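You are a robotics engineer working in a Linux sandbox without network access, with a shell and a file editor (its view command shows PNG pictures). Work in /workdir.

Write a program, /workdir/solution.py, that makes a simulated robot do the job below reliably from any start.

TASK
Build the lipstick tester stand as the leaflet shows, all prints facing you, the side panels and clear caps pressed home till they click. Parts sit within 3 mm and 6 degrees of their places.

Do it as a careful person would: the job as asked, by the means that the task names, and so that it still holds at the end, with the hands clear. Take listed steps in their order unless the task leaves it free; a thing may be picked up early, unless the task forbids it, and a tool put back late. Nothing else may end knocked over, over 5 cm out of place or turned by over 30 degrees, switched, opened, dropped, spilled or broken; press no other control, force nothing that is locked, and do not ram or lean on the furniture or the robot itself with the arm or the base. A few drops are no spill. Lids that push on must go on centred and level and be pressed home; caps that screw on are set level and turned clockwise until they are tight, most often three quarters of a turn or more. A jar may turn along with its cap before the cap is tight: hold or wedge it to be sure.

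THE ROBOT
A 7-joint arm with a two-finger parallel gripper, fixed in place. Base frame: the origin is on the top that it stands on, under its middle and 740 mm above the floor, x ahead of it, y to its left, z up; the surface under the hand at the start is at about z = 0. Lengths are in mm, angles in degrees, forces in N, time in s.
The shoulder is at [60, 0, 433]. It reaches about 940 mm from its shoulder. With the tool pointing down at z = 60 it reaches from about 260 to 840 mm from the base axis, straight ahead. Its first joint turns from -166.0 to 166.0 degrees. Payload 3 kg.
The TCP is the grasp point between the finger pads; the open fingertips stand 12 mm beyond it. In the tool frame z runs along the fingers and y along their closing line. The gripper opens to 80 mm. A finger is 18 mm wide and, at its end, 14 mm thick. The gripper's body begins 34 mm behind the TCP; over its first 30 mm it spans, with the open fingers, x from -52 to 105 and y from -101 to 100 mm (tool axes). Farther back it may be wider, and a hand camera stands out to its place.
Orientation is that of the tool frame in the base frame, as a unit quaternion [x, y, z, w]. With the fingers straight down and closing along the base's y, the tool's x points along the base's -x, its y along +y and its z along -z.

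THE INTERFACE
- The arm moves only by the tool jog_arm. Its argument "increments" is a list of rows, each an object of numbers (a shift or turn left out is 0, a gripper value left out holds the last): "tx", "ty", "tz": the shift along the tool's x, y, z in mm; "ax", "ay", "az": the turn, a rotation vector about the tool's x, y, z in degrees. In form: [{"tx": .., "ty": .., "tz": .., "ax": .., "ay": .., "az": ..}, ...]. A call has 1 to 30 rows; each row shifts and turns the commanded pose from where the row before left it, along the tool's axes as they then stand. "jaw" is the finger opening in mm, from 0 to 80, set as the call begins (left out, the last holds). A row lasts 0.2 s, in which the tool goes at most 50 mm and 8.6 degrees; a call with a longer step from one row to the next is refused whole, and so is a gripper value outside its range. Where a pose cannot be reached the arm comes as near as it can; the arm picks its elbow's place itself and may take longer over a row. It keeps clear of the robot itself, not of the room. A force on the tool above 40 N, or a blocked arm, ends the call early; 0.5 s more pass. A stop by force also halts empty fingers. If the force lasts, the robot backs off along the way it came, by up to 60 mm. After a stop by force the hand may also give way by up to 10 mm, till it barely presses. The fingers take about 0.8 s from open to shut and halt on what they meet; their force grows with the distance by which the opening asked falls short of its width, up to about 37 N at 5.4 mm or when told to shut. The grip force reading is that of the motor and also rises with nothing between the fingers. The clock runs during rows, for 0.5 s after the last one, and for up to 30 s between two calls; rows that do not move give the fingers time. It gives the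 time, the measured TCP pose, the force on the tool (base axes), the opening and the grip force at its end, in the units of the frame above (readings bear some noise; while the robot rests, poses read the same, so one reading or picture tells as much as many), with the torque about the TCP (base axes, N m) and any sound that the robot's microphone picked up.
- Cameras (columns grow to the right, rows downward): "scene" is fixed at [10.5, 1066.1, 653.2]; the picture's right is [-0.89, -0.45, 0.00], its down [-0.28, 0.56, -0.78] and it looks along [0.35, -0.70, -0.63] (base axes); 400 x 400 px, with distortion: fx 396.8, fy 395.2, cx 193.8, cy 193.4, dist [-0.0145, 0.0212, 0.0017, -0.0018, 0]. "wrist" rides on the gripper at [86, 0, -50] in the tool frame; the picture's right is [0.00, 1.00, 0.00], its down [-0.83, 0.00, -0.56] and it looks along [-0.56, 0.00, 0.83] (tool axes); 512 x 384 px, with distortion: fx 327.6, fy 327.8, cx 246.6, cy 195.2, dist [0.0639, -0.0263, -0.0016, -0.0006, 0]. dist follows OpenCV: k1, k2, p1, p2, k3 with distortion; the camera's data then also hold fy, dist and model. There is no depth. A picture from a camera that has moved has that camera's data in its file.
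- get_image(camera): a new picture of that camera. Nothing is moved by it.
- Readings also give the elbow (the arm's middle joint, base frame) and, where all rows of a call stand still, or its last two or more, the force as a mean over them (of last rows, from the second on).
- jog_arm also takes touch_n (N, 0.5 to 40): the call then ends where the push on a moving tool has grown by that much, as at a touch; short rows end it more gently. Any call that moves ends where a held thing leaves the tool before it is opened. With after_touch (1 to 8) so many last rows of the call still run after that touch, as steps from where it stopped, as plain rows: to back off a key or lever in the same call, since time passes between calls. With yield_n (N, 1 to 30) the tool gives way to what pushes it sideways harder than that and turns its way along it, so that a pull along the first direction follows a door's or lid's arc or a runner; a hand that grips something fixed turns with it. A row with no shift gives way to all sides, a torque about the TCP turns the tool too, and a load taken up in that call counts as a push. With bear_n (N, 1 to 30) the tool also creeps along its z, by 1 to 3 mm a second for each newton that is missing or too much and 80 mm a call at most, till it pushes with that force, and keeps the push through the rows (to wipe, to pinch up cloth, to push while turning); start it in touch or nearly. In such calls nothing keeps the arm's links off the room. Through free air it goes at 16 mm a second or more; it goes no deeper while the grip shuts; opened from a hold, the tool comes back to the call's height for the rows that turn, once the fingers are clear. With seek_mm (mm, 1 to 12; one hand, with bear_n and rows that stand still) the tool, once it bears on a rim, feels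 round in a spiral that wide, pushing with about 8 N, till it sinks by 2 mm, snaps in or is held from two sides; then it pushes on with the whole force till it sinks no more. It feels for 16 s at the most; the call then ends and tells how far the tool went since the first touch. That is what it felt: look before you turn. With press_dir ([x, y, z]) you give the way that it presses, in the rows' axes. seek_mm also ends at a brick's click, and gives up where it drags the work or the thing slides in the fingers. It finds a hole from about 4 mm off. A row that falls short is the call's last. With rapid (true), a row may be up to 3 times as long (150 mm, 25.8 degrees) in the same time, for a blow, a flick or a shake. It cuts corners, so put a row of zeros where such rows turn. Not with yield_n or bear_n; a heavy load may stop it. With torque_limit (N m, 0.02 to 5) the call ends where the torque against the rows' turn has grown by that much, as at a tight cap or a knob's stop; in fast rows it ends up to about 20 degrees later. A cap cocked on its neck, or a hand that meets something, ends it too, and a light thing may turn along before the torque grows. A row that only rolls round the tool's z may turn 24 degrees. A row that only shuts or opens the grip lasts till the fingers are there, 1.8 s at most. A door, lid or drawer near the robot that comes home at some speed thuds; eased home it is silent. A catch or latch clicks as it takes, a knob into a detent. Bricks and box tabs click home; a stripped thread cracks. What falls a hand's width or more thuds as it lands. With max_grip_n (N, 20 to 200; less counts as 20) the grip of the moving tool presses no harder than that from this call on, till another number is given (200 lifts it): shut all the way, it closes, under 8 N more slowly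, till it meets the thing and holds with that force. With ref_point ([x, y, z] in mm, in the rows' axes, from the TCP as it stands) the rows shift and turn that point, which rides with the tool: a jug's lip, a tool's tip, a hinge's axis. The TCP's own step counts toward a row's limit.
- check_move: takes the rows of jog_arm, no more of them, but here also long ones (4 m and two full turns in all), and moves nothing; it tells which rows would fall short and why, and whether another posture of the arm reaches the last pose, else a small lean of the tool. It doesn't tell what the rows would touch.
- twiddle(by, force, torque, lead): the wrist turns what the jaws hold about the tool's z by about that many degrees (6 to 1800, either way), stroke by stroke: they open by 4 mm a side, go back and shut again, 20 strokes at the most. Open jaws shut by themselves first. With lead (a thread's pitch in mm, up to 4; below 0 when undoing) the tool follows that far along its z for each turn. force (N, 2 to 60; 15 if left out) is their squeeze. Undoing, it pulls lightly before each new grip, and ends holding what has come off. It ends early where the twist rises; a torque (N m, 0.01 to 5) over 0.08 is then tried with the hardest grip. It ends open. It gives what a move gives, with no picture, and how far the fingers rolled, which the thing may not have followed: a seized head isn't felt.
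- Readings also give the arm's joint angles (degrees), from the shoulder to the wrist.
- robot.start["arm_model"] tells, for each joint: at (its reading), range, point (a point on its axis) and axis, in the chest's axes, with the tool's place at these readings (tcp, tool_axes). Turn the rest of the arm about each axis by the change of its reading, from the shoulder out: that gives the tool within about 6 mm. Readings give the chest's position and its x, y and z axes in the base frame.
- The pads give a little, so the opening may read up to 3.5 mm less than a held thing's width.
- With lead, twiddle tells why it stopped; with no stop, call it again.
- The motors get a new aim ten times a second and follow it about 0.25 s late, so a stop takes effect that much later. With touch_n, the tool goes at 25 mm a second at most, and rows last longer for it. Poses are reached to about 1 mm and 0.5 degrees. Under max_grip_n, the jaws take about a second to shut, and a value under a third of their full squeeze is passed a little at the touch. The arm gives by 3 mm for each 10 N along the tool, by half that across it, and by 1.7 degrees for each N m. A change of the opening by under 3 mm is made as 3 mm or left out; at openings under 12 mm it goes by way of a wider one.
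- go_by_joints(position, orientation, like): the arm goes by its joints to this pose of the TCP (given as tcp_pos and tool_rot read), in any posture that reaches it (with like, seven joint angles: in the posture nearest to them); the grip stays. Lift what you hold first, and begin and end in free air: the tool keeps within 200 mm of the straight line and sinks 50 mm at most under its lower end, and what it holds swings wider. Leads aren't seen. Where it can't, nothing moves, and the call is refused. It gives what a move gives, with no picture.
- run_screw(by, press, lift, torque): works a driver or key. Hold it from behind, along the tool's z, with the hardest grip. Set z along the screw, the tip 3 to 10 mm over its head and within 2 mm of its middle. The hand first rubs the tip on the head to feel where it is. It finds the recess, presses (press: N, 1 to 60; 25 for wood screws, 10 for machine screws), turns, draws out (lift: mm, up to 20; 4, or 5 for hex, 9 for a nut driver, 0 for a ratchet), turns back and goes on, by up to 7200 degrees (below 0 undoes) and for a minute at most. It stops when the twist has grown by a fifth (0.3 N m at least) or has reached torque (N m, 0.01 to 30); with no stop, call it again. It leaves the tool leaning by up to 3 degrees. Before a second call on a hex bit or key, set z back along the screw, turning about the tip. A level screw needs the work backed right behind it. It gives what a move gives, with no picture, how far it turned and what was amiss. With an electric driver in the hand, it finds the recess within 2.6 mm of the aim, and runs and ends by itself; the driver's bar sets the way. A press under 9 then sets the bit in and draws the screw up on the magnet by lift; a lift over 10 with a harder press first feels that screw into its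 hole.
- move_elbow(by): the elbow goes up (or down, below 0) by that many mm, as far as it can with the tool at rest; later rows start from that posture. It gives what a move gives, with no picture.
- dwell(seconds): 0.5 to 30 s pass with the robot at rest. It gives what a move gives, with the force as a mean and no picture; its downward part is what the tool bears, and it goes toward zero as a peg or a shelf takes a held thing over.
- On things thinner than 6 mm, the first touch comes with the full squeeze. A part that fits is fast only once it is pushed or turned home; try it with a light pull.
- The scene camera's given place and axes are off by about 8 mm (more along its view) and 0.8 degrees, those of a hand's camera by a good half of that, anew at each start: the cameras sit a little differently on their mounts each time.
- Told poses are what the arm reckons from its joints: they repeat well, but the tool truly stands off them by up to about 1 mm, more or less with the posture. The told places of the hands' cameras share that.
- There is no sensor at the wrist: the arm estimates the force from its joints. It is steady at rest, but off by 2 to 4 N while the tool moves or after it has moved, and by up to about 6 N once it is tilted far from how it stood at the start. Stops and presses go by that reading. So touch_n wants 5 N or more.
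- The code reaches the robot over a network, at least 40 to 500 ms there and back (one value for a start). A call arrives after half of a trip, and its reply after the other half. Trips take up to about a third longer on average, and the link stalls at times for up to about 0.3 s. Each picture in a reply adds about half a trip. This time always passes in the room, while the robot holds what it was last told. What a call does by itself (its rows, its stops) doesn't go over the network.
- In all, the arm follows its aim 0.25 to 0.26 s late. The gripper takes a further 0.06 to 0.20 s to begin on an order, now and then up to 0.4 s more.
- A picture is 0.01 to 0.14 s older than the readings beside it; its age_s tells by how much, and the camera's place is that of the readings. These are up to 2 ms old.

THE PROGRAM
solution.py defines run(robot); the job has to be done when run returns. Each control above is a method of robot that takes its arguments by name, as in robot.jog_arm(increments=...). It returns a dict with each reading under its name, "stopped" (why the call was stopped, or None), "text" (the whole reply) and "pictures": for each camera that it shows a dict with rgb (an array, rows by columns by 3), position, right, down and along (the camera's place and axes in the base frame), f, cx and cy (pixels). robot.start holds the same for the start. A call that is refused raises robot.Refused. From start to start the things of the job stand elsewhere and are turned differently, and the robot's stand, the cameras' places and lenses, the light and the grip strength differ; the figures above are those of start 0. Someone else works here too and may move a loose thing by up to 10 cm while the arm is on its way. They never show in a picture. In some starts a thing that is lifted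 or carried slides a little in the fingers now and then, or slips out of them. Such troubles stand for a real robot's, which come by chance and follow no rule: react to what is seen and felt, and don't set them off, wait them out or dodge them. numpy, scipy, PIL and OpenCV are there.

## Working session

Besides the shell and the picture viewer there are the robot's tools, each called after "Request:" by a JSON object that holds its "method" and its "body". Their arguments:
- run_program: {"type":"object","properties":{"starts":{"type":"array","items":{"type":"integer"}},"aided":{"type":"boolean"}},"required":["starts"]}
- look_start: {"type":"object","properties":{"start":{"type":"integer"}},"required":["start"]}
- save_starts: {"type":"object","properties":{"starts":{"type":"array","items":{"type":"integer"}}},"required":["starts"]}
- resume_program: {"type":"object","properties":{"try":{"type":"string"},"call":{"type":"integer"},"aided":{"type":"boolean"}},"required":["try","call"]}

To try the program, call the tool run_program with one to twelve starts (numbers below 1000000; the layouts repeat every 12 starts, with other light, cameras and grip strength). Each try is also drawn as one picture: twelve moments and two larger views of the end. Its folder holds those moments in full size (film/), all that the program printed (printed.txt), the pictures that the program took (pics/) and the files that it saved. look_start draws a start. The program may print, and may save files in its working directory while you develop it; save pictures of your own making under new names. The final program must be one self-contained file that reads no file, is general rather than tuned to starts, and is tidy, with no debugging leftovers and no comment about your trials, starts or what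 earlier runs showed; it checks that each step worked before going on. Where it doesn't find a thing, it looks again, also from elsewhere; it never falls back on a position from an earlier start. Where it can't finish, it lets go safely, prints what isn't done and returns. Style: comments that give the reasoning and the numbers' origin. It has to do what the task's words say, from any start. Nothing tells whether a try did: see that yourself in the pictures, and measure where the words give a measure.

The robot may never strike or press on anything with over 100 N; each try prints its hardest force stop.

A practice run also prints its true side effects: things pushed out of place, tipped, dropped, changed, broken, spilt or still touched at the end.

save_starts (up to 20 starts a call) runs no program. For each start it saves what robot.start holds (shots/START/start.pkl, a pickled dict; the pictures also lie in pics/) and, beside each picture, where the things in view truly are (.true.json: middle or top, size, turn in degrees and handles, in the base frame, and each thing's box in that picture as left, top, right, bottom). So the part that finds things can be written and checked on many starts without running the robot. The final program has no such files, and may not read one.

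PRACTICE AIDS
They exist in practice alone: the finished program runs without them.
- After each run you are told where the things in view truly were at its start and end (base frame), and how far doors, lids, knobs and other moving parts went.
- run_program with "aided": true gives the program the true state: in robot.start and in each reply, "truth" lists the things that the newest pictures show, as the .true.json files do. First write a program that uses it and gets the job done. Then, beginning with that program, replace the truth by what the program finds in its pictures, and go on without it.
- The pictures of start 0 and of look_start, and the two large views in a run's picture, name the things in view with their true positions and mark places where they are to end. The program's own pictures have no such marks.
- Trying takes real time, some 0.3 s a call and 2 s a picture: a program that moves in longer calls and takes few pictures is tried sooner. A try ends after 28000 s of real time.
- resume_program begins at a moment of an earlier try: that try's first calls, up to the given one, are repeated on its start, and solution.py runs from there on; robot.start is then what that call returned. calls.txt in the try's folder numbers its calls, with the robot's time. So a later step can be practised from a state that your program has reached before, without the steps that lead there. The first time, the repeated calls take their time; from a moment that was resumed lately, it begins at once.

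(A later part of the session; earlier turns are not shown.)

```bash
cd /workdir && cat src/d_eyes.py
```

```text
# ------------------------------------------------------------------ pictures

# Colours relative to the table's wood, which cancels the camera's cast: mean
# and spread of lightness, warmth and pinkness (see View.tones), measured on
# the parts. A second row is the same stuff in shade or at a glancing angle.
COLOURS = {
    'wood': [(.2, -.04, -.01, .16, .06, .028), (-.25, .07, -.005, .35, .06, .028)],
    'black': [(-1.1, -.23, .02, .3, .05, .025), (-1.2, 0, .02, .4, .12, .04)],
    'white': [(.38, -.29, -.01, .17, .05, .025), (.08, -.23, 0, .2, .04, .02)],
    'grey': [(-.15, -.31, .02, .32, .04, .02)],
    'clear': [(-.03, -.25, -.055, .17, .05, .018), (-.1, -.15, -.04, .2, .05, .018),
              (-.35, -.23, -.012, .17, .05, .014)],  # on the tray
    'pink': [(-.1, -.15, .1, .27, .06, .03)],
    'gold': [(-.55, .72, -.13, .25, .14, .06), (-.5, .5, -.05, .2, .12, .05)],
    'maroon': [(-.8, .06, .72, .3, .08, .16), (-.77, .17, .36, .3, .06, .15)],
    'teal': [(-.3, -.21, -.23, .28, .08, .05)],
    'violet': [(-.75, -.17, .34, .27, .08, .11), (-.66, -.48, .68, .27, .11, .12)],
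    'cocoa': [(-.95, .27, .1, .24, .09, .06)],
    'sand': [(-.06, .05, .045, .2, .05, .02), (-.49, .17, .055, .22, .06, .022)],
    'ruby': [(-.75, .34, .6, .25, .08, .2), (-.6, .26, 1.02, .25, .08, .14)],
    'coral': [(-.52, .54, .27, .28, .13, .05)],
    'peony': [(-.42, -.03, .48, .25, .07, .1), (-.1, -.18, .59, .25, .06, .07)],
}


def frame_of(picture):
    axes = np.array([picture['right'], picture['down'], picture['along']]).T
    return rigid(Rotation.from_matrix(axes).as_matrix(), picture['position'])


class Camera:
    """What is known of the hand camera."""

    def __init__(self, picture, tool):
        self.in_tool = inv(tool) @ frame_of(picture)
        self.slant = np.eye(4)  # how it truly sits, from where it is told to
        self.wood = None  # the table's colour as it sees it


class View:
    """A picture of the hand camera, freed of its distortion."""

    def __init__(self, picture, camera, opening):
        self.camera, self.told = camera, frame_of(picture)
        self.focal = np.array([picture['f'], picture['fy']])
        self.centre = np.array([picture['cx'], picture['cy']])
        K = np.vstack([np.c_[np.diag(self.focal), self.centre], [0, 0, 1]])
        size = picture['rgb'].shape[1::-1]
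        x, y = cv2.initUndistortRectifyMap(K, np.array(picture['dist']), None, K, size, cv2.CV_32F)
        self.rgb = cv2.remap(picture['rgb'].astype(np.float32), x, y, cv2.INTER_CUBIC).clip(0, 255)
        hidden = ((x < 1) | (y < 1) | (x > size[0] - 2) | (y > size[1] - 2)).astype(np.uint8)
        for finger in np.split(fingers(opening), 2):
            for part in (finger[finger[:, 2] > -15], finger[finger[:, 2] < -7]):
                self.paint(hidden, apply(self.told @ inv(camera.in_tool), part))
        self.clear = 1 - cv2.dilate(hidden, np.ones((7, 7))).astype(np.float32)

    def pose(self):
        return self.told @ self.camera.slant

    def eye(self):
        return self.pose()[:3, 3]

    def project(self, points):
        local = apply(inv(self.pose()), points)
        return local[..., :2] / np.maximum(local[..., 2:], 1e-3) * self.focal + self.centre

    def rays(self, pixels):
        flat = (pixels - self.centre) / self.focal
        return unit(np.concatenate([flat, np.ones_like(flat[..., :1])], -1)) @ self.pose()[:3, :3].T

    def paint(self, mask, points):
        """Mark the pixels that a convex body covers."""
        points = points[apply(inv(self.pose()), points)[:, 2] > 20]
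        if len(points):
            cv2.fillConvexPoly(mask, cv2.convexHull(self.project(points).round().astype(np.int32)), 1)

    def uncovered(self, things):
        """1 where neither the fingers nor any of the things fill the picture."""
        mask = np.zeros(self.clear.shape, np.uint8)
        for thing in things:
            for solid in thing.solids:
                self.paint(mask, apply(thing.pose, solid.skin(50)))
        return self.clear * (1 - cv2.dilate(mask, np.ones((5, 5))))

    @cached_property
    def tones(self):
        """Lightness, warmth and pinkness, as logarithms. Warmth runs from white to the wood's hue."""
        smooth = cv2.GaussianBlur(self.rgb, None, 0.7)
        rgb = smooth / self.camera.wood + 0.06
        r, g, b = np.log(rgb).transpose(2, 0, 1)
        r = np.where(smooth[..., 0] > 245, np.maximum(r, g + 0.55 * (g - b)), r)  # red is first to saturate
        return np.log(rgb.mean(2)), 0.5 * (r - g) + 0.87 * (g - b), 0.87 * (r - g) - 0.5 * (g - b)

    @cached_property
    def likeness(self):
        """For each colour, how well each pixel suits it beside the one that suits best."""
        tones = self.tones
        density = {name: sum(np.exp(-0.5 * sum(((t - m) / s) ** 2 for t, m, s in zip(tones, row, row[3:])))
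                             / (row[3] * row[4] * row[5]) for row in rows) for name, rows in COLOURS.items()}
        best = np.max([*density.values(), 2 * density['wood']], axis=0) + 1
        likeness = {name: d / best for name, d in density.items()}
        likeness['hole'] = np.clip((cv2.blur(tones[0], (41, 41)) - tones[0]) / 0.3, 0, 1)
        return likeness


def sample(image, pixels):
    """An image's values at any array of pixel positions; zero outside it."""
    flat = pixels.reshape(-1, 2).clip(-9, 9999).astype(np.float32)
    rows = np.resize(flat, (len(flat) // 1000 + 1, 1000, 2))  # remap wants a picture-sized map
    values = cv2.remap(image, rows, None, cv2.INTER_LINEAR)
    return values.reshape(-1, *image.shape[2:])[:len(flat)].reshape(pixels.shape[:-1] + image.shape[2:])


def wood_colour(views):
    """The median of the pixels that have a hue which wood can have under any cast."""
    rgb = np.vstack([v.rgb[::4, ::4].reshape(-1, 3) for v in views]) + 1
    r, g, b = np.log(rgb).T
    return np.median(rgb[(abs(r - g - 0.19) < 0.12) & (abs(g - b - 0.35) < 0.17) & (rgb[:, 1] > 70)], axis=0)


# ------------------------------------------------------------------- fitting

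def outline(thing, view, others):
    """Points of the thing, in its own frame, at which the picture should show
    an edge; with their pixels, the outward normals there and the colour inside."""
    eye = view.eye()
    step = np.clip(norm(thing.middle() - eye) / 70, 1.5, 5)
    edges = [s.edges(apply(inv(thing.pose), eye), step) for s in thing.coloured]
    points, tangents = (np.vstack(a) for a in zip(*edges))
    colours = np.repeat([s.colour for s in thing.coloured], [len(p) for p, _ in edges])
    pixels = view.project(apply(thing.pose, points))
    along = view.project(apply(thing.pose, points + 0.1 * tangents)) - pixels
    normals = unit(along)[:, ::-1] * [1, -1]
    distance = norm(apply(thing.pose, points) - eye)
    names, own = np.array([s.colour for s in thing.looks]), []
    good = (sample(view.clear, pixels) > 0.99) & (norm(along) * distance > 0.2 * 0.1 * view.focal[0])
    for side in (-1, 1):
        depth, solid = thing.hit(eye, view.rays(pixels + side * 0.6 * normals))
        seen = np.where(np.isfinite(depth), names[solid], '')
        own.append(seen == colours)
        good &= (depth > distance - 6) & (seen != 'any')
    good &= own[0] != own[1]
    for other in others:
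        if good.any() and other is not thing:
            good[good] = other.hit(eye, view.rays(pixels[good]))[0] > distance[good] - 1
    normals *= np.where(own[0], 1, -1)[:, None]
    return points[good], pixels[good], normals[good], colours[good]


def find_edges(view, pixels, normals, colours, reach):
    """Along each normal, the offset to the likeliest edge, and the trust in it
    (0 to 1). An edge is a peak of the colour's slope, best with the right
    colour inside and another outside, and within about `reach` pixels."""
    steps = np.arange(-2 * reach - 3, 2 * reach + 3.1, 0.5)
    spots = pixels[:, None] + steps[:, None] * normals[:, None]
    rgb = sample(view.rgb, spots) / view.camera.wood
    slope = gaussian_filter1d(rgb, 1.4, axis=1, order=1)
    slope = norm(slope - 0.7 * slope.mean(2, keepdims=True))  # shadows change lightness more than hue
    own = np.zeros(slope.shape)
    for colour in set(colours):
        own[colours == colour] = sample(view.likeness[colour], spots[colours == colour])
    own = gaussian_filter1d(own, 1.5, axis=1)
    before, here, after = slope[:, 3:-5], slope[:, 4:-4], slope[:, 5:-3]
    trust = (here >= before) * (here > after) * here / (here + 0.01) * sample(view.clear, spots[:, 4:-4])
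    trust *= 0.15 + 0.85 * np.maximum(own[:, :-8] - own[:, 8:], 0)
    offsets = steps[4:-4] + 0.25 * (before - after) / np.minimum(before - 2 * here + after, -1e-9)
    best = np.arange(len(pixels)), np.argmax(trust * np.exp(-0.5 * (steps[4:-4] / reach) ** 2), axis=1)
    return offsets[best] * (trust[best] > 0), trust[best]


def fit(thing, views, others, leeway, frame, reaches=(8, 5, 3, 2, 1.5), slant_leeway=np.zeros(6)):
    """Move the thing till its outline lies on the pictures' edges. `leeway` is how
    far it may be off along and about the axes of `frame`, and `slant_leeway` the
    same for the camera on its mount. Gives the share of the outline that was found."""
    camera, start, slant = views[0].camera, thing.pose, views[0].camera.slant
    leeway = np.r_[leeway, slant_leeway]
    free = np.eye(12)[leeway > 0] * leeway

    def put(x):
        thing.pose = frame @ twist((x @ free)[:6]) @ inv(frame) @ start
        camera.slant = slant @ twist((x @ free)[6:])

    def misses(x):
        put(x)
        return np.concatenate([np.sum((view.project(apply(thing.pose, points)) - edges) * normals, 1)
                               for view, points, edges, normals, _ in found])

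    x = np.zeros(len(free))
    for reach in reaches:
        found = []
        for view in views:
            points, pixels, normals, colours = outline(thing, view, others)
            if len(points):
                offsets, trust = find_edges(view, pixels, normals, colours, reach)
                found.append((view, points, pixels + offsets[:, None] * normals, normals, trust))
        if not found:
            return 0.0
        trust, miss = np.concatenate([f[4] for f in found]), misses(x)
        J = np.array([misses(x + 0.01 * e) - miss for e in np.eye(len(x))]).T * 100
        step = np.zeros(len(x))
        for _ in range(6):  # Cauchy weights let stray edges count for little
            weights = trust / (reach ** 2 + (2.5 * (miss + J @ step)) ** 2) * 1.5
            step = -np.linalg.solve(J.T @ (J * weights[:, None]) + np.eye(len(x)), J.T @ (weights * miss) + x)
        x += step
        miss = misses(x)
    return np.sum(trust * np.exp(-0.5 * miss ** 2)) / (len(trust) + 10)


def is_seen(points, view, others):
    """For each point, if it is in the picture and neither the fingers nor the others hide it."""
    pixels = view.project(points)
    seen = sample(view.clear, pixels) > 0.99
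    for other in others:
        seen &= other.hit(view.eye(), view.rays(pixels))[0] > norm(points - view.eye()) - 2
    return seen


def cap_facing(cap, view, others):
    """Evidence that a lying cap's top is where its pose says, and not its mouth.
    Seen at a slant, a lid is darker than its rim and a mouth lighter, and through
    a mouth the wood looks warmer. The weights are fitted on pictures of caps."""
    eye = apply(inv(cap.pose), view.eye())
    up, a = unit(eye * (X + Y)), np.radians(np.linspace(-45, 45, 13))[:, None]
    near, far = (43.8, 0) if eye[2] > 21.9 else (0, 43.8)
    evidence = -0.38
    for z, side, tone, weight in ((near, 1, 0, -12.7), (far, -1, 1, 18.0), (far, 1, 1, 5.4)):
        arc = side * np.cos(a) * up + np.sin(a) * np.cross(Z, up)
        points = apply(cap.pose, z * Z + np.array([5, 5.8, 6.6, 7.4, 9, 9.5, 10])[:, None, None] * arc)
        if is_seen(points, view, others).mean() < 0.8:
            return 0.0
        values = sample(view.tones[tone], view.project(points))
        evidence += weight * np.median(values[:4].mean(0) - values[4:].mean(0))  # the median drops highlights
    return evidence * np.sign(near - far)


def bar_facing(bar, view, others):
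    """Evidence that a bar's three colour swatches are on its front. Their hue
    differs from the bar's by 0.18 or more; a bare side varies by under 0.05."""
    side = unit(apply(inv(bar.pose), view.eye()))[1]
    points = apply(bar.pose, [[(x + d, 17 * np.sign(side), 9) for d in (-27, -8, 0, 8, 27)] for x in (-55, 0, 55)])
    hues = sample(np.dstack(view.tones[1:]), view.project(points))
    contrast = norm(hues[:, 1:4].mean(1) - hues[:, ::4].mean(1))[is_seen(points, view, others).all(1)]
    if abs(side) < 0.3 or len(contrast) < 2:
        return 0.0
    return -np.sign(side) * (2.0 if np.median(contrast) > 0.1 else -0.6)


def panel_facing(panel, view, others):
    """Evidence that a panel's tall end is where its pose says: the colour that this explains."""
    right, wrong = Matcher('panel', [view], []).score(np.array([panel.pose, flipped(panel)]))
    return (right - wrong) / 400


def flipped(thing):
    """The pose that fills the same room the other way round."""
    return thing.pose @ (shift(z=thing.height) @ turn('x', 180) if thing.round else turn('z', 180))


# ----------------------------------------------------------------- searching

class Matcher:
    """Rates poses of a kind of thing by how much of its colours they explain."""

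    def __init__(self, kind, views, known):
        self.thing = Thing(kind, shift())
        solids = self.thing.coloured
        step = max(8, np.sqrt(sum(np.prod(np.sort(s.half)[1:]) for s in solids) / 8))
        parts = []
        for solid in solids:
            points, areas = solid.patches(step)
            bare = np.min([s.distance(points + 0.05 * unit(areas)) for s in self.thing.looks], axis=0) > 0
            bare &= norm(areas) > 5
            parts.append((points[bare], areas[bare], [solid.colour] * bare.sum()))
        self.points, self.areas, self.colours = (np.concatenate(a) for a in zip(*parts))
        self.views = views
        self.masks = [view.uncovered(known) for view in views]
        # Gold mirrors its surroundings, so that little of it need show its own colour.
        self.evidence = [{c: (view.likeness[c] - (0.1 if c == 'gold' else 0.35)) * mask for c in np.unique(self.colours)}
                         for view, mask in zip(views, self.masks)]

    def score(self, poses):
        """The area, in mm2 as the cameras see it, that has the right colour, less that which hasn't."""
        totals = {colour: np.zeros(len(poses)) for colour in self.evidence[0]}
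        for view, evidence in zip(self.views, self.evidence):
            shown = np.maximum(unit(apply(inv(poses), view.eye()[None])[:, 0] - self.points.mean(0)) @ self.areas.T, 0)
            pixels = view.project(apply(poses, self.points))
            for colour, image in evidence.items():
                mine = self.colours == colour
                totals[colour] += np.sum(shown[:, mine] * sample(image, pixels[:, mine]), 1)
        if 'gold' in totals:  # a lipstick needs both its colours, for wood in shade looks like sand
            return np.sqrt(np.prod(np.maximum(list(totals.values()), 0), axis=0))
        return sum(totals.values())

    def guesses(self, rests, count, random):
        """Rest poses, turned at random and slid along the table till a patch lies on a pixel of its colour."""
        guesses = []
        for view, evidence in zip(self.views, self.evidence):
            for colour, image in evidence.items():
                pixels = np.argwhere(image > 0.2)[:, ::-1]
                if len(pixels):
                    n = count // (len(self.views) * len(evidence))
                    rays = view.rays(random.choice(pixels, n) + 0.0)
                    poses = twists(random.uniform(-180, 180, (n, 1)) * np.eye(6)[5]) @ random.choice(rests, n)
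                    patch = apply(poses, random.choice(self.points[self.colours == colour], (n, 1)))[:, 0]
                    seen = view.eye() + rays * ((patch[:, 2] - view.eye()[2]) / rays[:, 2])[:, None]
                    poses[:, :3, 3] += seen - patch
                    guesses.append(poses[rays[:, 2] < -0.3])
        return np.concatenate(guesses + [np.zeros((0, 4, 4))])

    def climb(self, poses, leeway, random, rounds=10, tries=30):
        """Improve each pose by random steps, ever smaller, about the thing's middle."""
        for k in range(rounds):
            steps = random.normal(size=(len(poses), tries, 6)) * leeway * 0.75 ** k
            steps[:, 0] = 0
            middles = apply(poses, Z[None] * self.thing.height / 2)
            moves = twists(steps.reshape(-1, 6)).reshape(len(poses), tries, 4, 4)
            moves[..., :3, 3] += middles - (moves[..., :3, :3] @ middles[..., None])[..., 0]
            trials = moves @ poses[:, None]
            scores = self.score(trials.reshape(-1, 4, 4)).reshape(len(poses), tries)
            poses = trials[np.arange(len(poses)), scores.argmax(1)]
        return poses

    def distinct(self, poses, scores, count):
        """The best poses, leaving out those that are much like a better one."""
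        size = self.thing.solids[0].half * (not self.thing.round)
        ends = apply(poses, [size * (X + Y), -size * (X + Y) + self.thing.height * Z])
        free, chosen = scores > 0, []
        while free.any() and len(chosen) < count:
            chosen.append(np.argmax(np.where(free, scores, -1)))
            free &= norm(ends - ends[chosen[-1]]).max(1) > 18 + size.max() / 4
        return poses[chosen]
```

```bash
cd /workdir && cat src/e_scout.py
```

```text
# ------------------------------------------------------------------- looking

SUPPORTS = ('plinth', 'tray', 'rack')
FACING = {'cap': cap_facing, 'white': bar_facing, 'grey': bar_facing, 'panel': panel_facing}
# The kit; big things come first, since what they cover is left out of later searches.
KIT = ('card', 'panel', 'panel', 'tray', 'white', 'grey', 'pot', 'peony', 'coral', 'ruby', 'violet', 'cocoa', 'sand',
       *['cap'] * 6)
FOUND = 0.16  # share of an outline: true ones get 0.25 to 0.75, chance fits about 0.1


class Scout:
    """Takes the pictures, and keeps the arm's list of things true."""

    def __init__(self, arm):
        self.arm, self.random = arm, arm.random
        self.camera = Camera(arm.robot.start['pictures']['wrist'], arm.pose)
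        self.plinth = None
        self.table = np.zeros((0, 2), np.float32)  # the corners of the wood seen so far
        self.ghosts = []  # what was taken for a part, but wasn't there at a close look

    def snap(self):
        return View(self.arm.robot.get_image(camera='wrist')['pictures']['wrist'], self.camera, self.arm.width)

    def look(self, target, distance, tilts=(0, 25), sides=None, subject=None, unlike=()):
        """Picture a point from about `distance`, tilted from the vertical within
        `tilts`, from one of the headings `sides`. Of many such places the easiest
        is taken that shows the subject and differs from the views `unlike`."""
        arm, draw = self.arm, self.random.uniform
        for slack in (0, 1, 2):
            count = 120
            side = draw(0, 360, count) if sides is None else self.random.choice(sides, count)
            side = side + draw(-15, 15, count) * (1 + slack)
            tilt = draw(tilts[0] - 8 * slack, tilts[1] + 8 * slack, count)
            roll, far = self.random.normal(0, 40 + 30 * slack, count), draw(1, 1.3 + 0.3 * slack, count)
            cameras = np.array([shift(*target) @ hand_down(s + 180, t) @ turn('z', r + 90) @ shift(z=-distance * f)
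                                for s, t, r, f in zip(side, tilt, roll, far)])
            tools, eyes = cameras @ inv(self.camera.in_tool), cameras[:, :3, 3]
            q, cost = arm.kin.postures(tools)
            cost += 8 * (far - 1) + np.abs(q - arm.q).max(1) / 60
            for view in unlike:
                cost += 6 * np.exp(-(norm(eyes - view.eye()) / (0.6 * distance)) ** 2)
            best = [k for k in np.argsort(cost)[:30] if np.isfinite(cost[k])]
            if best:
                best = [k for k, room in zip(best, arm.path_room(q[best])) if room > 20][:12]
            for k in sorted(best, key=lambda k: cost[k] + 15 * self.hidden(subject, eyes[k]))[:2]:
                try:
                    arm.travel(tools[k], q[k])
                except NoWay:
                    continue
                return self.snap()
        raise NoWay('there is no place to look from')

    def hidden(self, thing, eye):
        """The share of a thing that others hide from a point."""
        if thing is None:
            return 0.0
        points = apply(thing.pose, thing.skin(max(thing.solids[0].half) / 1.5))
        nearest = np.min([t.hit(eye, unit(points - eye))[0] for t in self.arm.bodies([thing])], axis=0)
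        return np.mean(nearest < norm(points - eye) - 2)

    def spread_table(self, views):
        """Add the wood in the views to the table's outline."""
        cells = np.stack(np.meshgrid(*[np.arange(-1100, 1100, 8.0)] * 2, [0]), -1)[:, :, 0]
        wood = np.max([sample(v.likeness['wood'] * v.clear, v.project(cells)) for v in views], axis=0) > 0.3
        wood = cv2.morphologyEx(wood.astype(np.uint8), cv2.MORPH_OPEN, np.ones((7, 7))) > 0
        corners = np.vstack([self.table, cells[wood][:, :2].astype(np.float32)])
        self.table = cv2.convexHull(corners)[:, 0] if len(corners) else corners

    def inland(self, points):
        """How far points are inside the table's outline."""
        if len(self.table) < 3:
            return np.full(len(points), -np.inf)
        inward = unit(np.roll(self.table, -1, 0) - self.table)[:, ::-1] * [-1, 1]
        return np.min(points[:, :2] @ inward.T - np.sum(self.table * inward, 1), axis=1)

    def ground(self, points):
        """The height of whatever lies under each point."""
        heights = [t.height * (t.distance(points * (X + Y) + Z) < 0) for t in self.arm.things if t.kind in SUPPORTS]
        return np.max(heights + [np.zeros(len(points))], axis=0)

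    def rests(self, kind, fallen):
        """The poses, but for place and heading, in which a thing may stand or have fallen."""
        poses = resting_poses(Thing(kind, shift()))
        usual = {'leaflet': [shift(z=6) @ turn('x', -30)], 'card': [shift(z=4)], 'panel': [shift(z=16)],  # in the rack
                 'cap': [poses[1]] * 3 + [shift(), shift(z=5)]}  # or in a hole of the tray
        if not fallen:
            return np.array(usual.get(kind, [shift()]))
        poses = [pose for pose in poses if pose[2, 3] < 30]  # only the steady ones
        levels = [0, 0] + [t.height for t in self.arm.things if t.kind in SUPPORTS]
        return np.array([raised(pose, level) for pose in poses for level in levels] + usual.get(kind, []))

    def leeway(self, thing):
        """The directions in which a thing's pose is open, and the frame that they are in."""
        if thing.kind == 'card' and not thing.askew:  # it may lean a little about its foot
            return np.array([1, 0.3, 0, 3, 0, 0.3] if thing.seat else [4, 4, 0, 1, 0, 4]), thing.pose
        spins = not thing.round or abs(thing.pose[2, 2]) < 0.9
        return np.array([4, 4, 4, 6, 6, 6] if thing.askew else [4, 4, 0, 0, 0, 6 * spins]), shift(*thing.middle())

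    def refine(self, thing, views):
        return fit(thing, views, self.arm.bodies(), *self.leeway(thing))

    def search(self, kind, views, rests, askew=False, near=None):
        """The likeliest thing of a kind that is not yet known, and the share of its outline."""
        known = self.arm.bodies()
        ghosts = [t for t in self.ghosts if t.kind == kind]
        matcher = Matcher(kind, views, [t for t in known if t.kind not in SUPPORTS] + ghosts)
        corners = matcher.thing.skin(1e3)

        def possible(poses):
            middles = apply(poses, Z[None] * matcher.thing.height / 2)[:, 0]
            good = (self.inland(middles) > -25) & (room_around(middles[:, None], known) > 1)
            if self.plinth:  # the kit's patch, and the 10 cm that a thing may be moved
                good &= (np.abs(apply(inv(self.plinth.pose), middles)[:, :2] - [-40, -90]) < [500, 420]).all(1)
            if near is not None:
                good &= norm((middles - near)[:, :2]) < 150
            lowest = apply(poses, corners)[..., 2].min(1)  # the rack holds a panel 16 mm up
            return poses[good & (lowest > -4) & (lowest < np.maximum(self.ground(middles) + 6 + 70 * askew, 17))]

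        poses = possible(matcher.guesses(rests, 20000 if askew else 5000, self.random))
        step = 4 + matcher.thing.solids[0].half.max() / 5
        for count in (40 if askew else 14, 6):
            if len(poses):
                poses = matcher.distinct(poses, matcher.score(poses), count)
            if len(poses):
                poses = possible(matcher.climb(poses, np.array([step, step, step * askew, 20 * askew, 20 * askew, 20]),
                                               self.random))
        if kind == 'tray' and len(poses):  # its holes match as well one row off, or crosswise
            jumps = [shift(25.75 * i, 25.75 * j) @ turn('z', 90 * (i % 2))
                     for i in range(-4, 5) for j in range(-4, 5) if (i + j) % 2 == 0]
            poses = (poses[:, None] @ np.array(jumps)).reshape(-1, 4, 4)
        best, rating, share = None, 0, 0.0
        for pose in matcher.distinct(poses, matcher.score(poses), 4) if len(poses) else []:
            thing = Thing(kind, pose, 1.0)
            thing.askew = askew
            found = fit(thing, views, known, *self.leeway(thing), reaches=(5, 3, 2, 1.5))
            new = found ** 2 * matcher.score(thing.pose[None])[0]
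            if new > rating:
                best, rating, share = thing, new, found
        return best, share

    def calibrate(self, plinth, views):
        """Fit the camera's seat on its mount (off by some 5 mm and half a degree) along with the plinth."""
        return fit(plinth, views, self.arm.bodies(), [10, 10, 0, 0, 0, 4], plinth.pose,
                   reaches=(10, 8, 6, 4, 3, 2, 1.5, 1.5), slant_leeway=[5, 5, 5, 0.5, 0.5, 0.5])

    def find_plinth(self):
        """Look round from high up, beginning where the hand is. The hand keeps
        to the near side of what it looks at, since there is a wall somewhere beyond."""
        views, self.camera.slant = [], np.eye(4)
        for swing in heading(self.arm.pose[:3, 3]) + np.array([0, 35, -35, 70, -70, 15, -15, 105, -105]):
            views.append(self.look(apply(turn('z', swing), [540, 0, 0]), 470, (5, 20), [swing + 180]))
            self.camera.wood = wood_colour(views) if self.camera.wood is None else self.camera.wood
            self.spread_table(views[-1:])
            plinth, share = self.search('plinth', views[-3:], self.rests('plinth', False))
            if share < 0.1:
                continue
            for side in heading(-plinth.middle()) + np.array([-60, 60]):  # glare spoils any single view
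                views.append(self.look(plinth.middle(), 450, (12, 25), [side]))
            plinth, _ = self.search('plinth', views[-3:], self.rests('plinth', False))
            # A black thing of another size fits only with the camera far off its mount.
            if plinth and self.calibrate(plinth, views[-3:]) > 0.35 and norm(self.camera.slant[:3, 3]) < 20:
                if plinth.pose[:2, 1] @ plinth.pose[:2, 3] < 0:  # its front is to the robot
                    plinth.pose = flipped(plinth)
                plinth.margin = 0.0
                return plinth, views[-3:]
            self.camera.slant = np.eye(4)
        raise Trouble('the plinth is not to be seen')

    def overview(self, distance=460, jitter=0):
        """Pictures that cover the kit's patch, each part of it from two places or more."""
        places = np.array([(270, 40), (150, -280), (-110, -300), (-330, -240), (-320, 70), (-60, 90)])
        places = places + self.random.uniform(-jitter, jitter, places.shape)
        views = [self.look(apply(self.plinth.pose, [*place, 0]), distance) for place in places]
        self.spread_table(views)
        return views

    def find_tall_things(self, views, wall):
        """Add the leaflet, the rack with its load, and the keep-outs round the kit's patch."""
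        stand, found = self.plinth.pose, []
        for kind in ('leaflet', 'panel', 'panel'):
            found.append(self.find(kind, views) or self.find(kind, self.overview(jitter=90)))
            if not found[-1]:
                raise Trouble(f'the {kind} is not to be seen')
        leaflet, left, right = sorted(found, key=lambda t: (t.kind, t.middle() @ stand[:3, 0]))
        leaflet.margin = 4.0
        # The rack holds the panels 80 mm apart and the card 107 mm behind them.
        # From above the card is a mere line, so look at its front.
        rack = shift(*(left.middle() + right.middle())[:2] / 2) @ turn('z', heading(right.middle() - left.middle()))
        card = Thing('card', rack @ shift(0, 107, 4), 1.0)
        for side in heading(-rack[:, 1]) + np.array([-25, 25]):
            views.append(self.look(apply(rack, [0, 50, 60]), 400, (25, 40), [side]))
        if abs(norm(right.middle() - left.middle()) - 80) > 8 or self.refine(card, views[-2:]) < FOUND:
            raise Trouble('the card is not to be seen')
        # The table's left edge is square to the heading in which the wood ends soonest.
        turns = [stand @ turn('z', a) for a in range(165, 196)]
        ends = [((self.table - stand[:2, 3]) @ T[:2, 0]).max() for T in turns]
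        edge, foot = turns[np.argmin(ends)], leaflet.pose[:2, 3]
        wall.pose = shift(*foot) @ turn('z', heading(-edge[:, 0])) @ shift(y=185)
        self.arm.things += [card, Thing('rack', rack), Thing('goods', edge @ shift(min(ends) + 60)),
                            Thing('easel', shift(*foot) @ turn('z', heading(leaflet.pose[:, 0])), 5),
                            Thing('sign', stand @ shift(490, 100))]

    def survey(self):
        """Find the plinth, calibrate the camera on it and find all else."""
        unseen = Thing('unseen', shift(z=285))  # over the leaflet's top
        things = self.arm.things = [t for t in self.arm.things if t.kind in ('mount', 'pole', 'column')] + [unseen]
        self.plinth = None
        self.plinth, views = self.find_plinth()
        wall = Thing('wall', self.plinth.pose @ shift(y=270))  # it is some 350 mm behind, and a little askew
        things += [self.plinth, wall]
        views += self.overview()
        self.find_tall_things(views, wall)
        unseen.pose = shift(z=105)  # over the panels in their rack
        for side in heading(self.plinth.pose[:, 0]) + np.array([-90, 0, 180]):
            views.append(self.look(self.plinth.middle(), 280, (15, 30), [side], self.plinth))
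        self.calibrate(self.plinth, views)
        for thing in things:
            if thing.kind in ('leaflet', 'panel', 'card'):
                self.refresh(thing, views, FOUND)
        for attempt in range(3):
            for kind in dict.fromkeys(KIT):
                while self.missing(kind) and self.find(kind, views, fallen=attempt > 0):
                    pass
            if attempt == 2 or not any(self.missing(kind) for kind in KIT):
                break
            views = self.overview(360, 90)
        things.remove(unseen)

    def missing(self, kind):
        return KIT.count(kind) > sum(t.kind == kind for t in self.arm.things)

    def find(self, kind, views, fallen=False):
        """Add a thing of that kind to the list, if the views show one more."""
        thing, share = self.search(kind, views, self.rests(kind, fallen))
        if fallen and share < 0.4:
            spun = Rotation.random(300, random_state=self.random).as_matrix()
            rests = np.array([rigid(R, (0, 0, z)) for R, z in zip(spun, self.random.uniform(0, 110, 300))])
            leaning, more = self.search(kind, views, rests, askew=True)
            if more > 1.3 * share:
                thing, share = leaning, more
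        if share < FOUND:
            return None
        self.arm.things.append(thing)
        return thing

    def find_again(self, kind, places):
        """Look for a thing round the places where it was last, then all over the table."""
        for place in places:
            views = []
            for _ in range(3):
                views.append(self.look(place * (X + Y), 330, (10, 35), unlike=views))
            thing = self.find(kind, views, fallen=True)
            if thing:
                return thing
        for distance in (460, 360):
            thing = self.find(kind, self.overview(distance, 70), fallen=True)
            if thing:
                return thing
        self.ghosts = []
        raise Trouble(f'the {kind} is not to be seen')

    def inspect(self, thing):
        """Measure a loose thing from close by, and find out which way round it is. Gives the views."""
        distance = 170 + 0.9 * thing.solids[0].half.max() + 70 * (thing.kind == 'card')
        tilts, sides = (15, 35), None
        standing = thing.round and abs(thing.pose[2, 2]) > 0.7  # a cap is hardly ever on its lid
        asks = thing.kind in FACING and not thing.sure and not standing
        if thing.kind == 'card':
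            sides = [heading(-thing.pose[:, 1])]
        elif thing.kind == 'panel' or asks:  # a panel shows its steps, a bar its print, a cap its ends
            axis = thing.pose[:3, {'panel': 0, 'cap': 2}.get(thing.kind, 1)]
            tilts = (42, 52) if thing.kind == 'cap' else (30, 42)
            sides = [heading(axis), heading(-axis)] if abs(axis[2]) < 0.8 else None
        views, before = [], thing.pose
        for _ in range(4):
            try:
                views.append(self.look(thing.middle(), distance, tilts, sides, thing, views))
            except NoWay:
                self.ghosts.append(thing)  # no part lies where the arm can't even look at it
                raise Lost(thing, []) from None
            if self.refine(thing, views) < FOUND:
                thing.pose = before
                if len(views) > 1:
                    self.ghosts += [thing] * thing.steady  # it has been taken for a part twice
                    raise Lost(thing)
                continue
            if asks:
                evidence = sum(FACING[thing.kind](thing, v, self.arm.bodies([thing])) for v in views)
                if abs(evidence) < 0.9 and len(views) < 4:
                    continue
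                if evidence < 0:
                    thing.pose = flipped(thing)
                    self.refine(thing, views)
                thing.sure, asks = abs(evidence) > 0.5, False
            if len(views) > 2 * thing.askew:
                break
        thing.margin = 0.0
        for other in self.arm.obstacles([thing]):  # the hand will pass close to its neighbours
            if other.margin and other.kind in KIT and other.distance(thing.middle()) < 120:
                self.refresh(other, views)
        return views

    def refresh(self, thing, views, least=0.35):
        """Take a better pose from the views, if they show that share of the outline."""
        before, old = thing.pose, thing.middle()
        share = self.refine(thing, views)
        if share > least + 0.02 * norm(thing.middle() - old):
            return True
        thing.pose = before
        return False

    def check_stand(self, subject=None, unlike=()):
        """Measure the plinth anew, since it is loose; the fitted parts go along. Gives the view."""
        plinth, views = self.plinth, []
        while len(views) < 5:
            front, before = heading(-plinth.pose[:, 1]), plinth.pose
            target = (plinth.middle() + (subject or plinth).middle()) / 2
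            views.append(self.look(target, 290 + 30 * len(views), (15, 35), front + np.array([-30, 0, 30]),
                                   subject, [*unlike, *views]))
            if self.refresh(plinth, views[-1:], 0.4):
                change = untwist(inv(before) @ plinth.pose)
                if norm(change[:2]) < 1.5:  # within the scatter of single views, so average
                    plinth.pose = before @ twist(change / 2)
            elif len(views) > 1:
                fitted = [t for t in self.arm.things if t.seat or t is plinth]
                self.arm.things = [t for t in self.arm.things if t not in fitted]
                moved, share = self.search('plinth', views, self.rests('plinth', False), near=plinth.middle())
                self.arm.things += fitted
                if share < 0.35:
                    continue
                plinth.pose = moved.pose if moved.pose[:2, 0] @ before[:2, 0] > 0 else flipped(moved)
            else:
                continue
            for thing in self.arm.things:
                if thing.seat:
                    thing.pose = plinth.pose @ thing.seat.pose
            return views[-1]
        raise Trouble('the plinth is not to be seen')
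```

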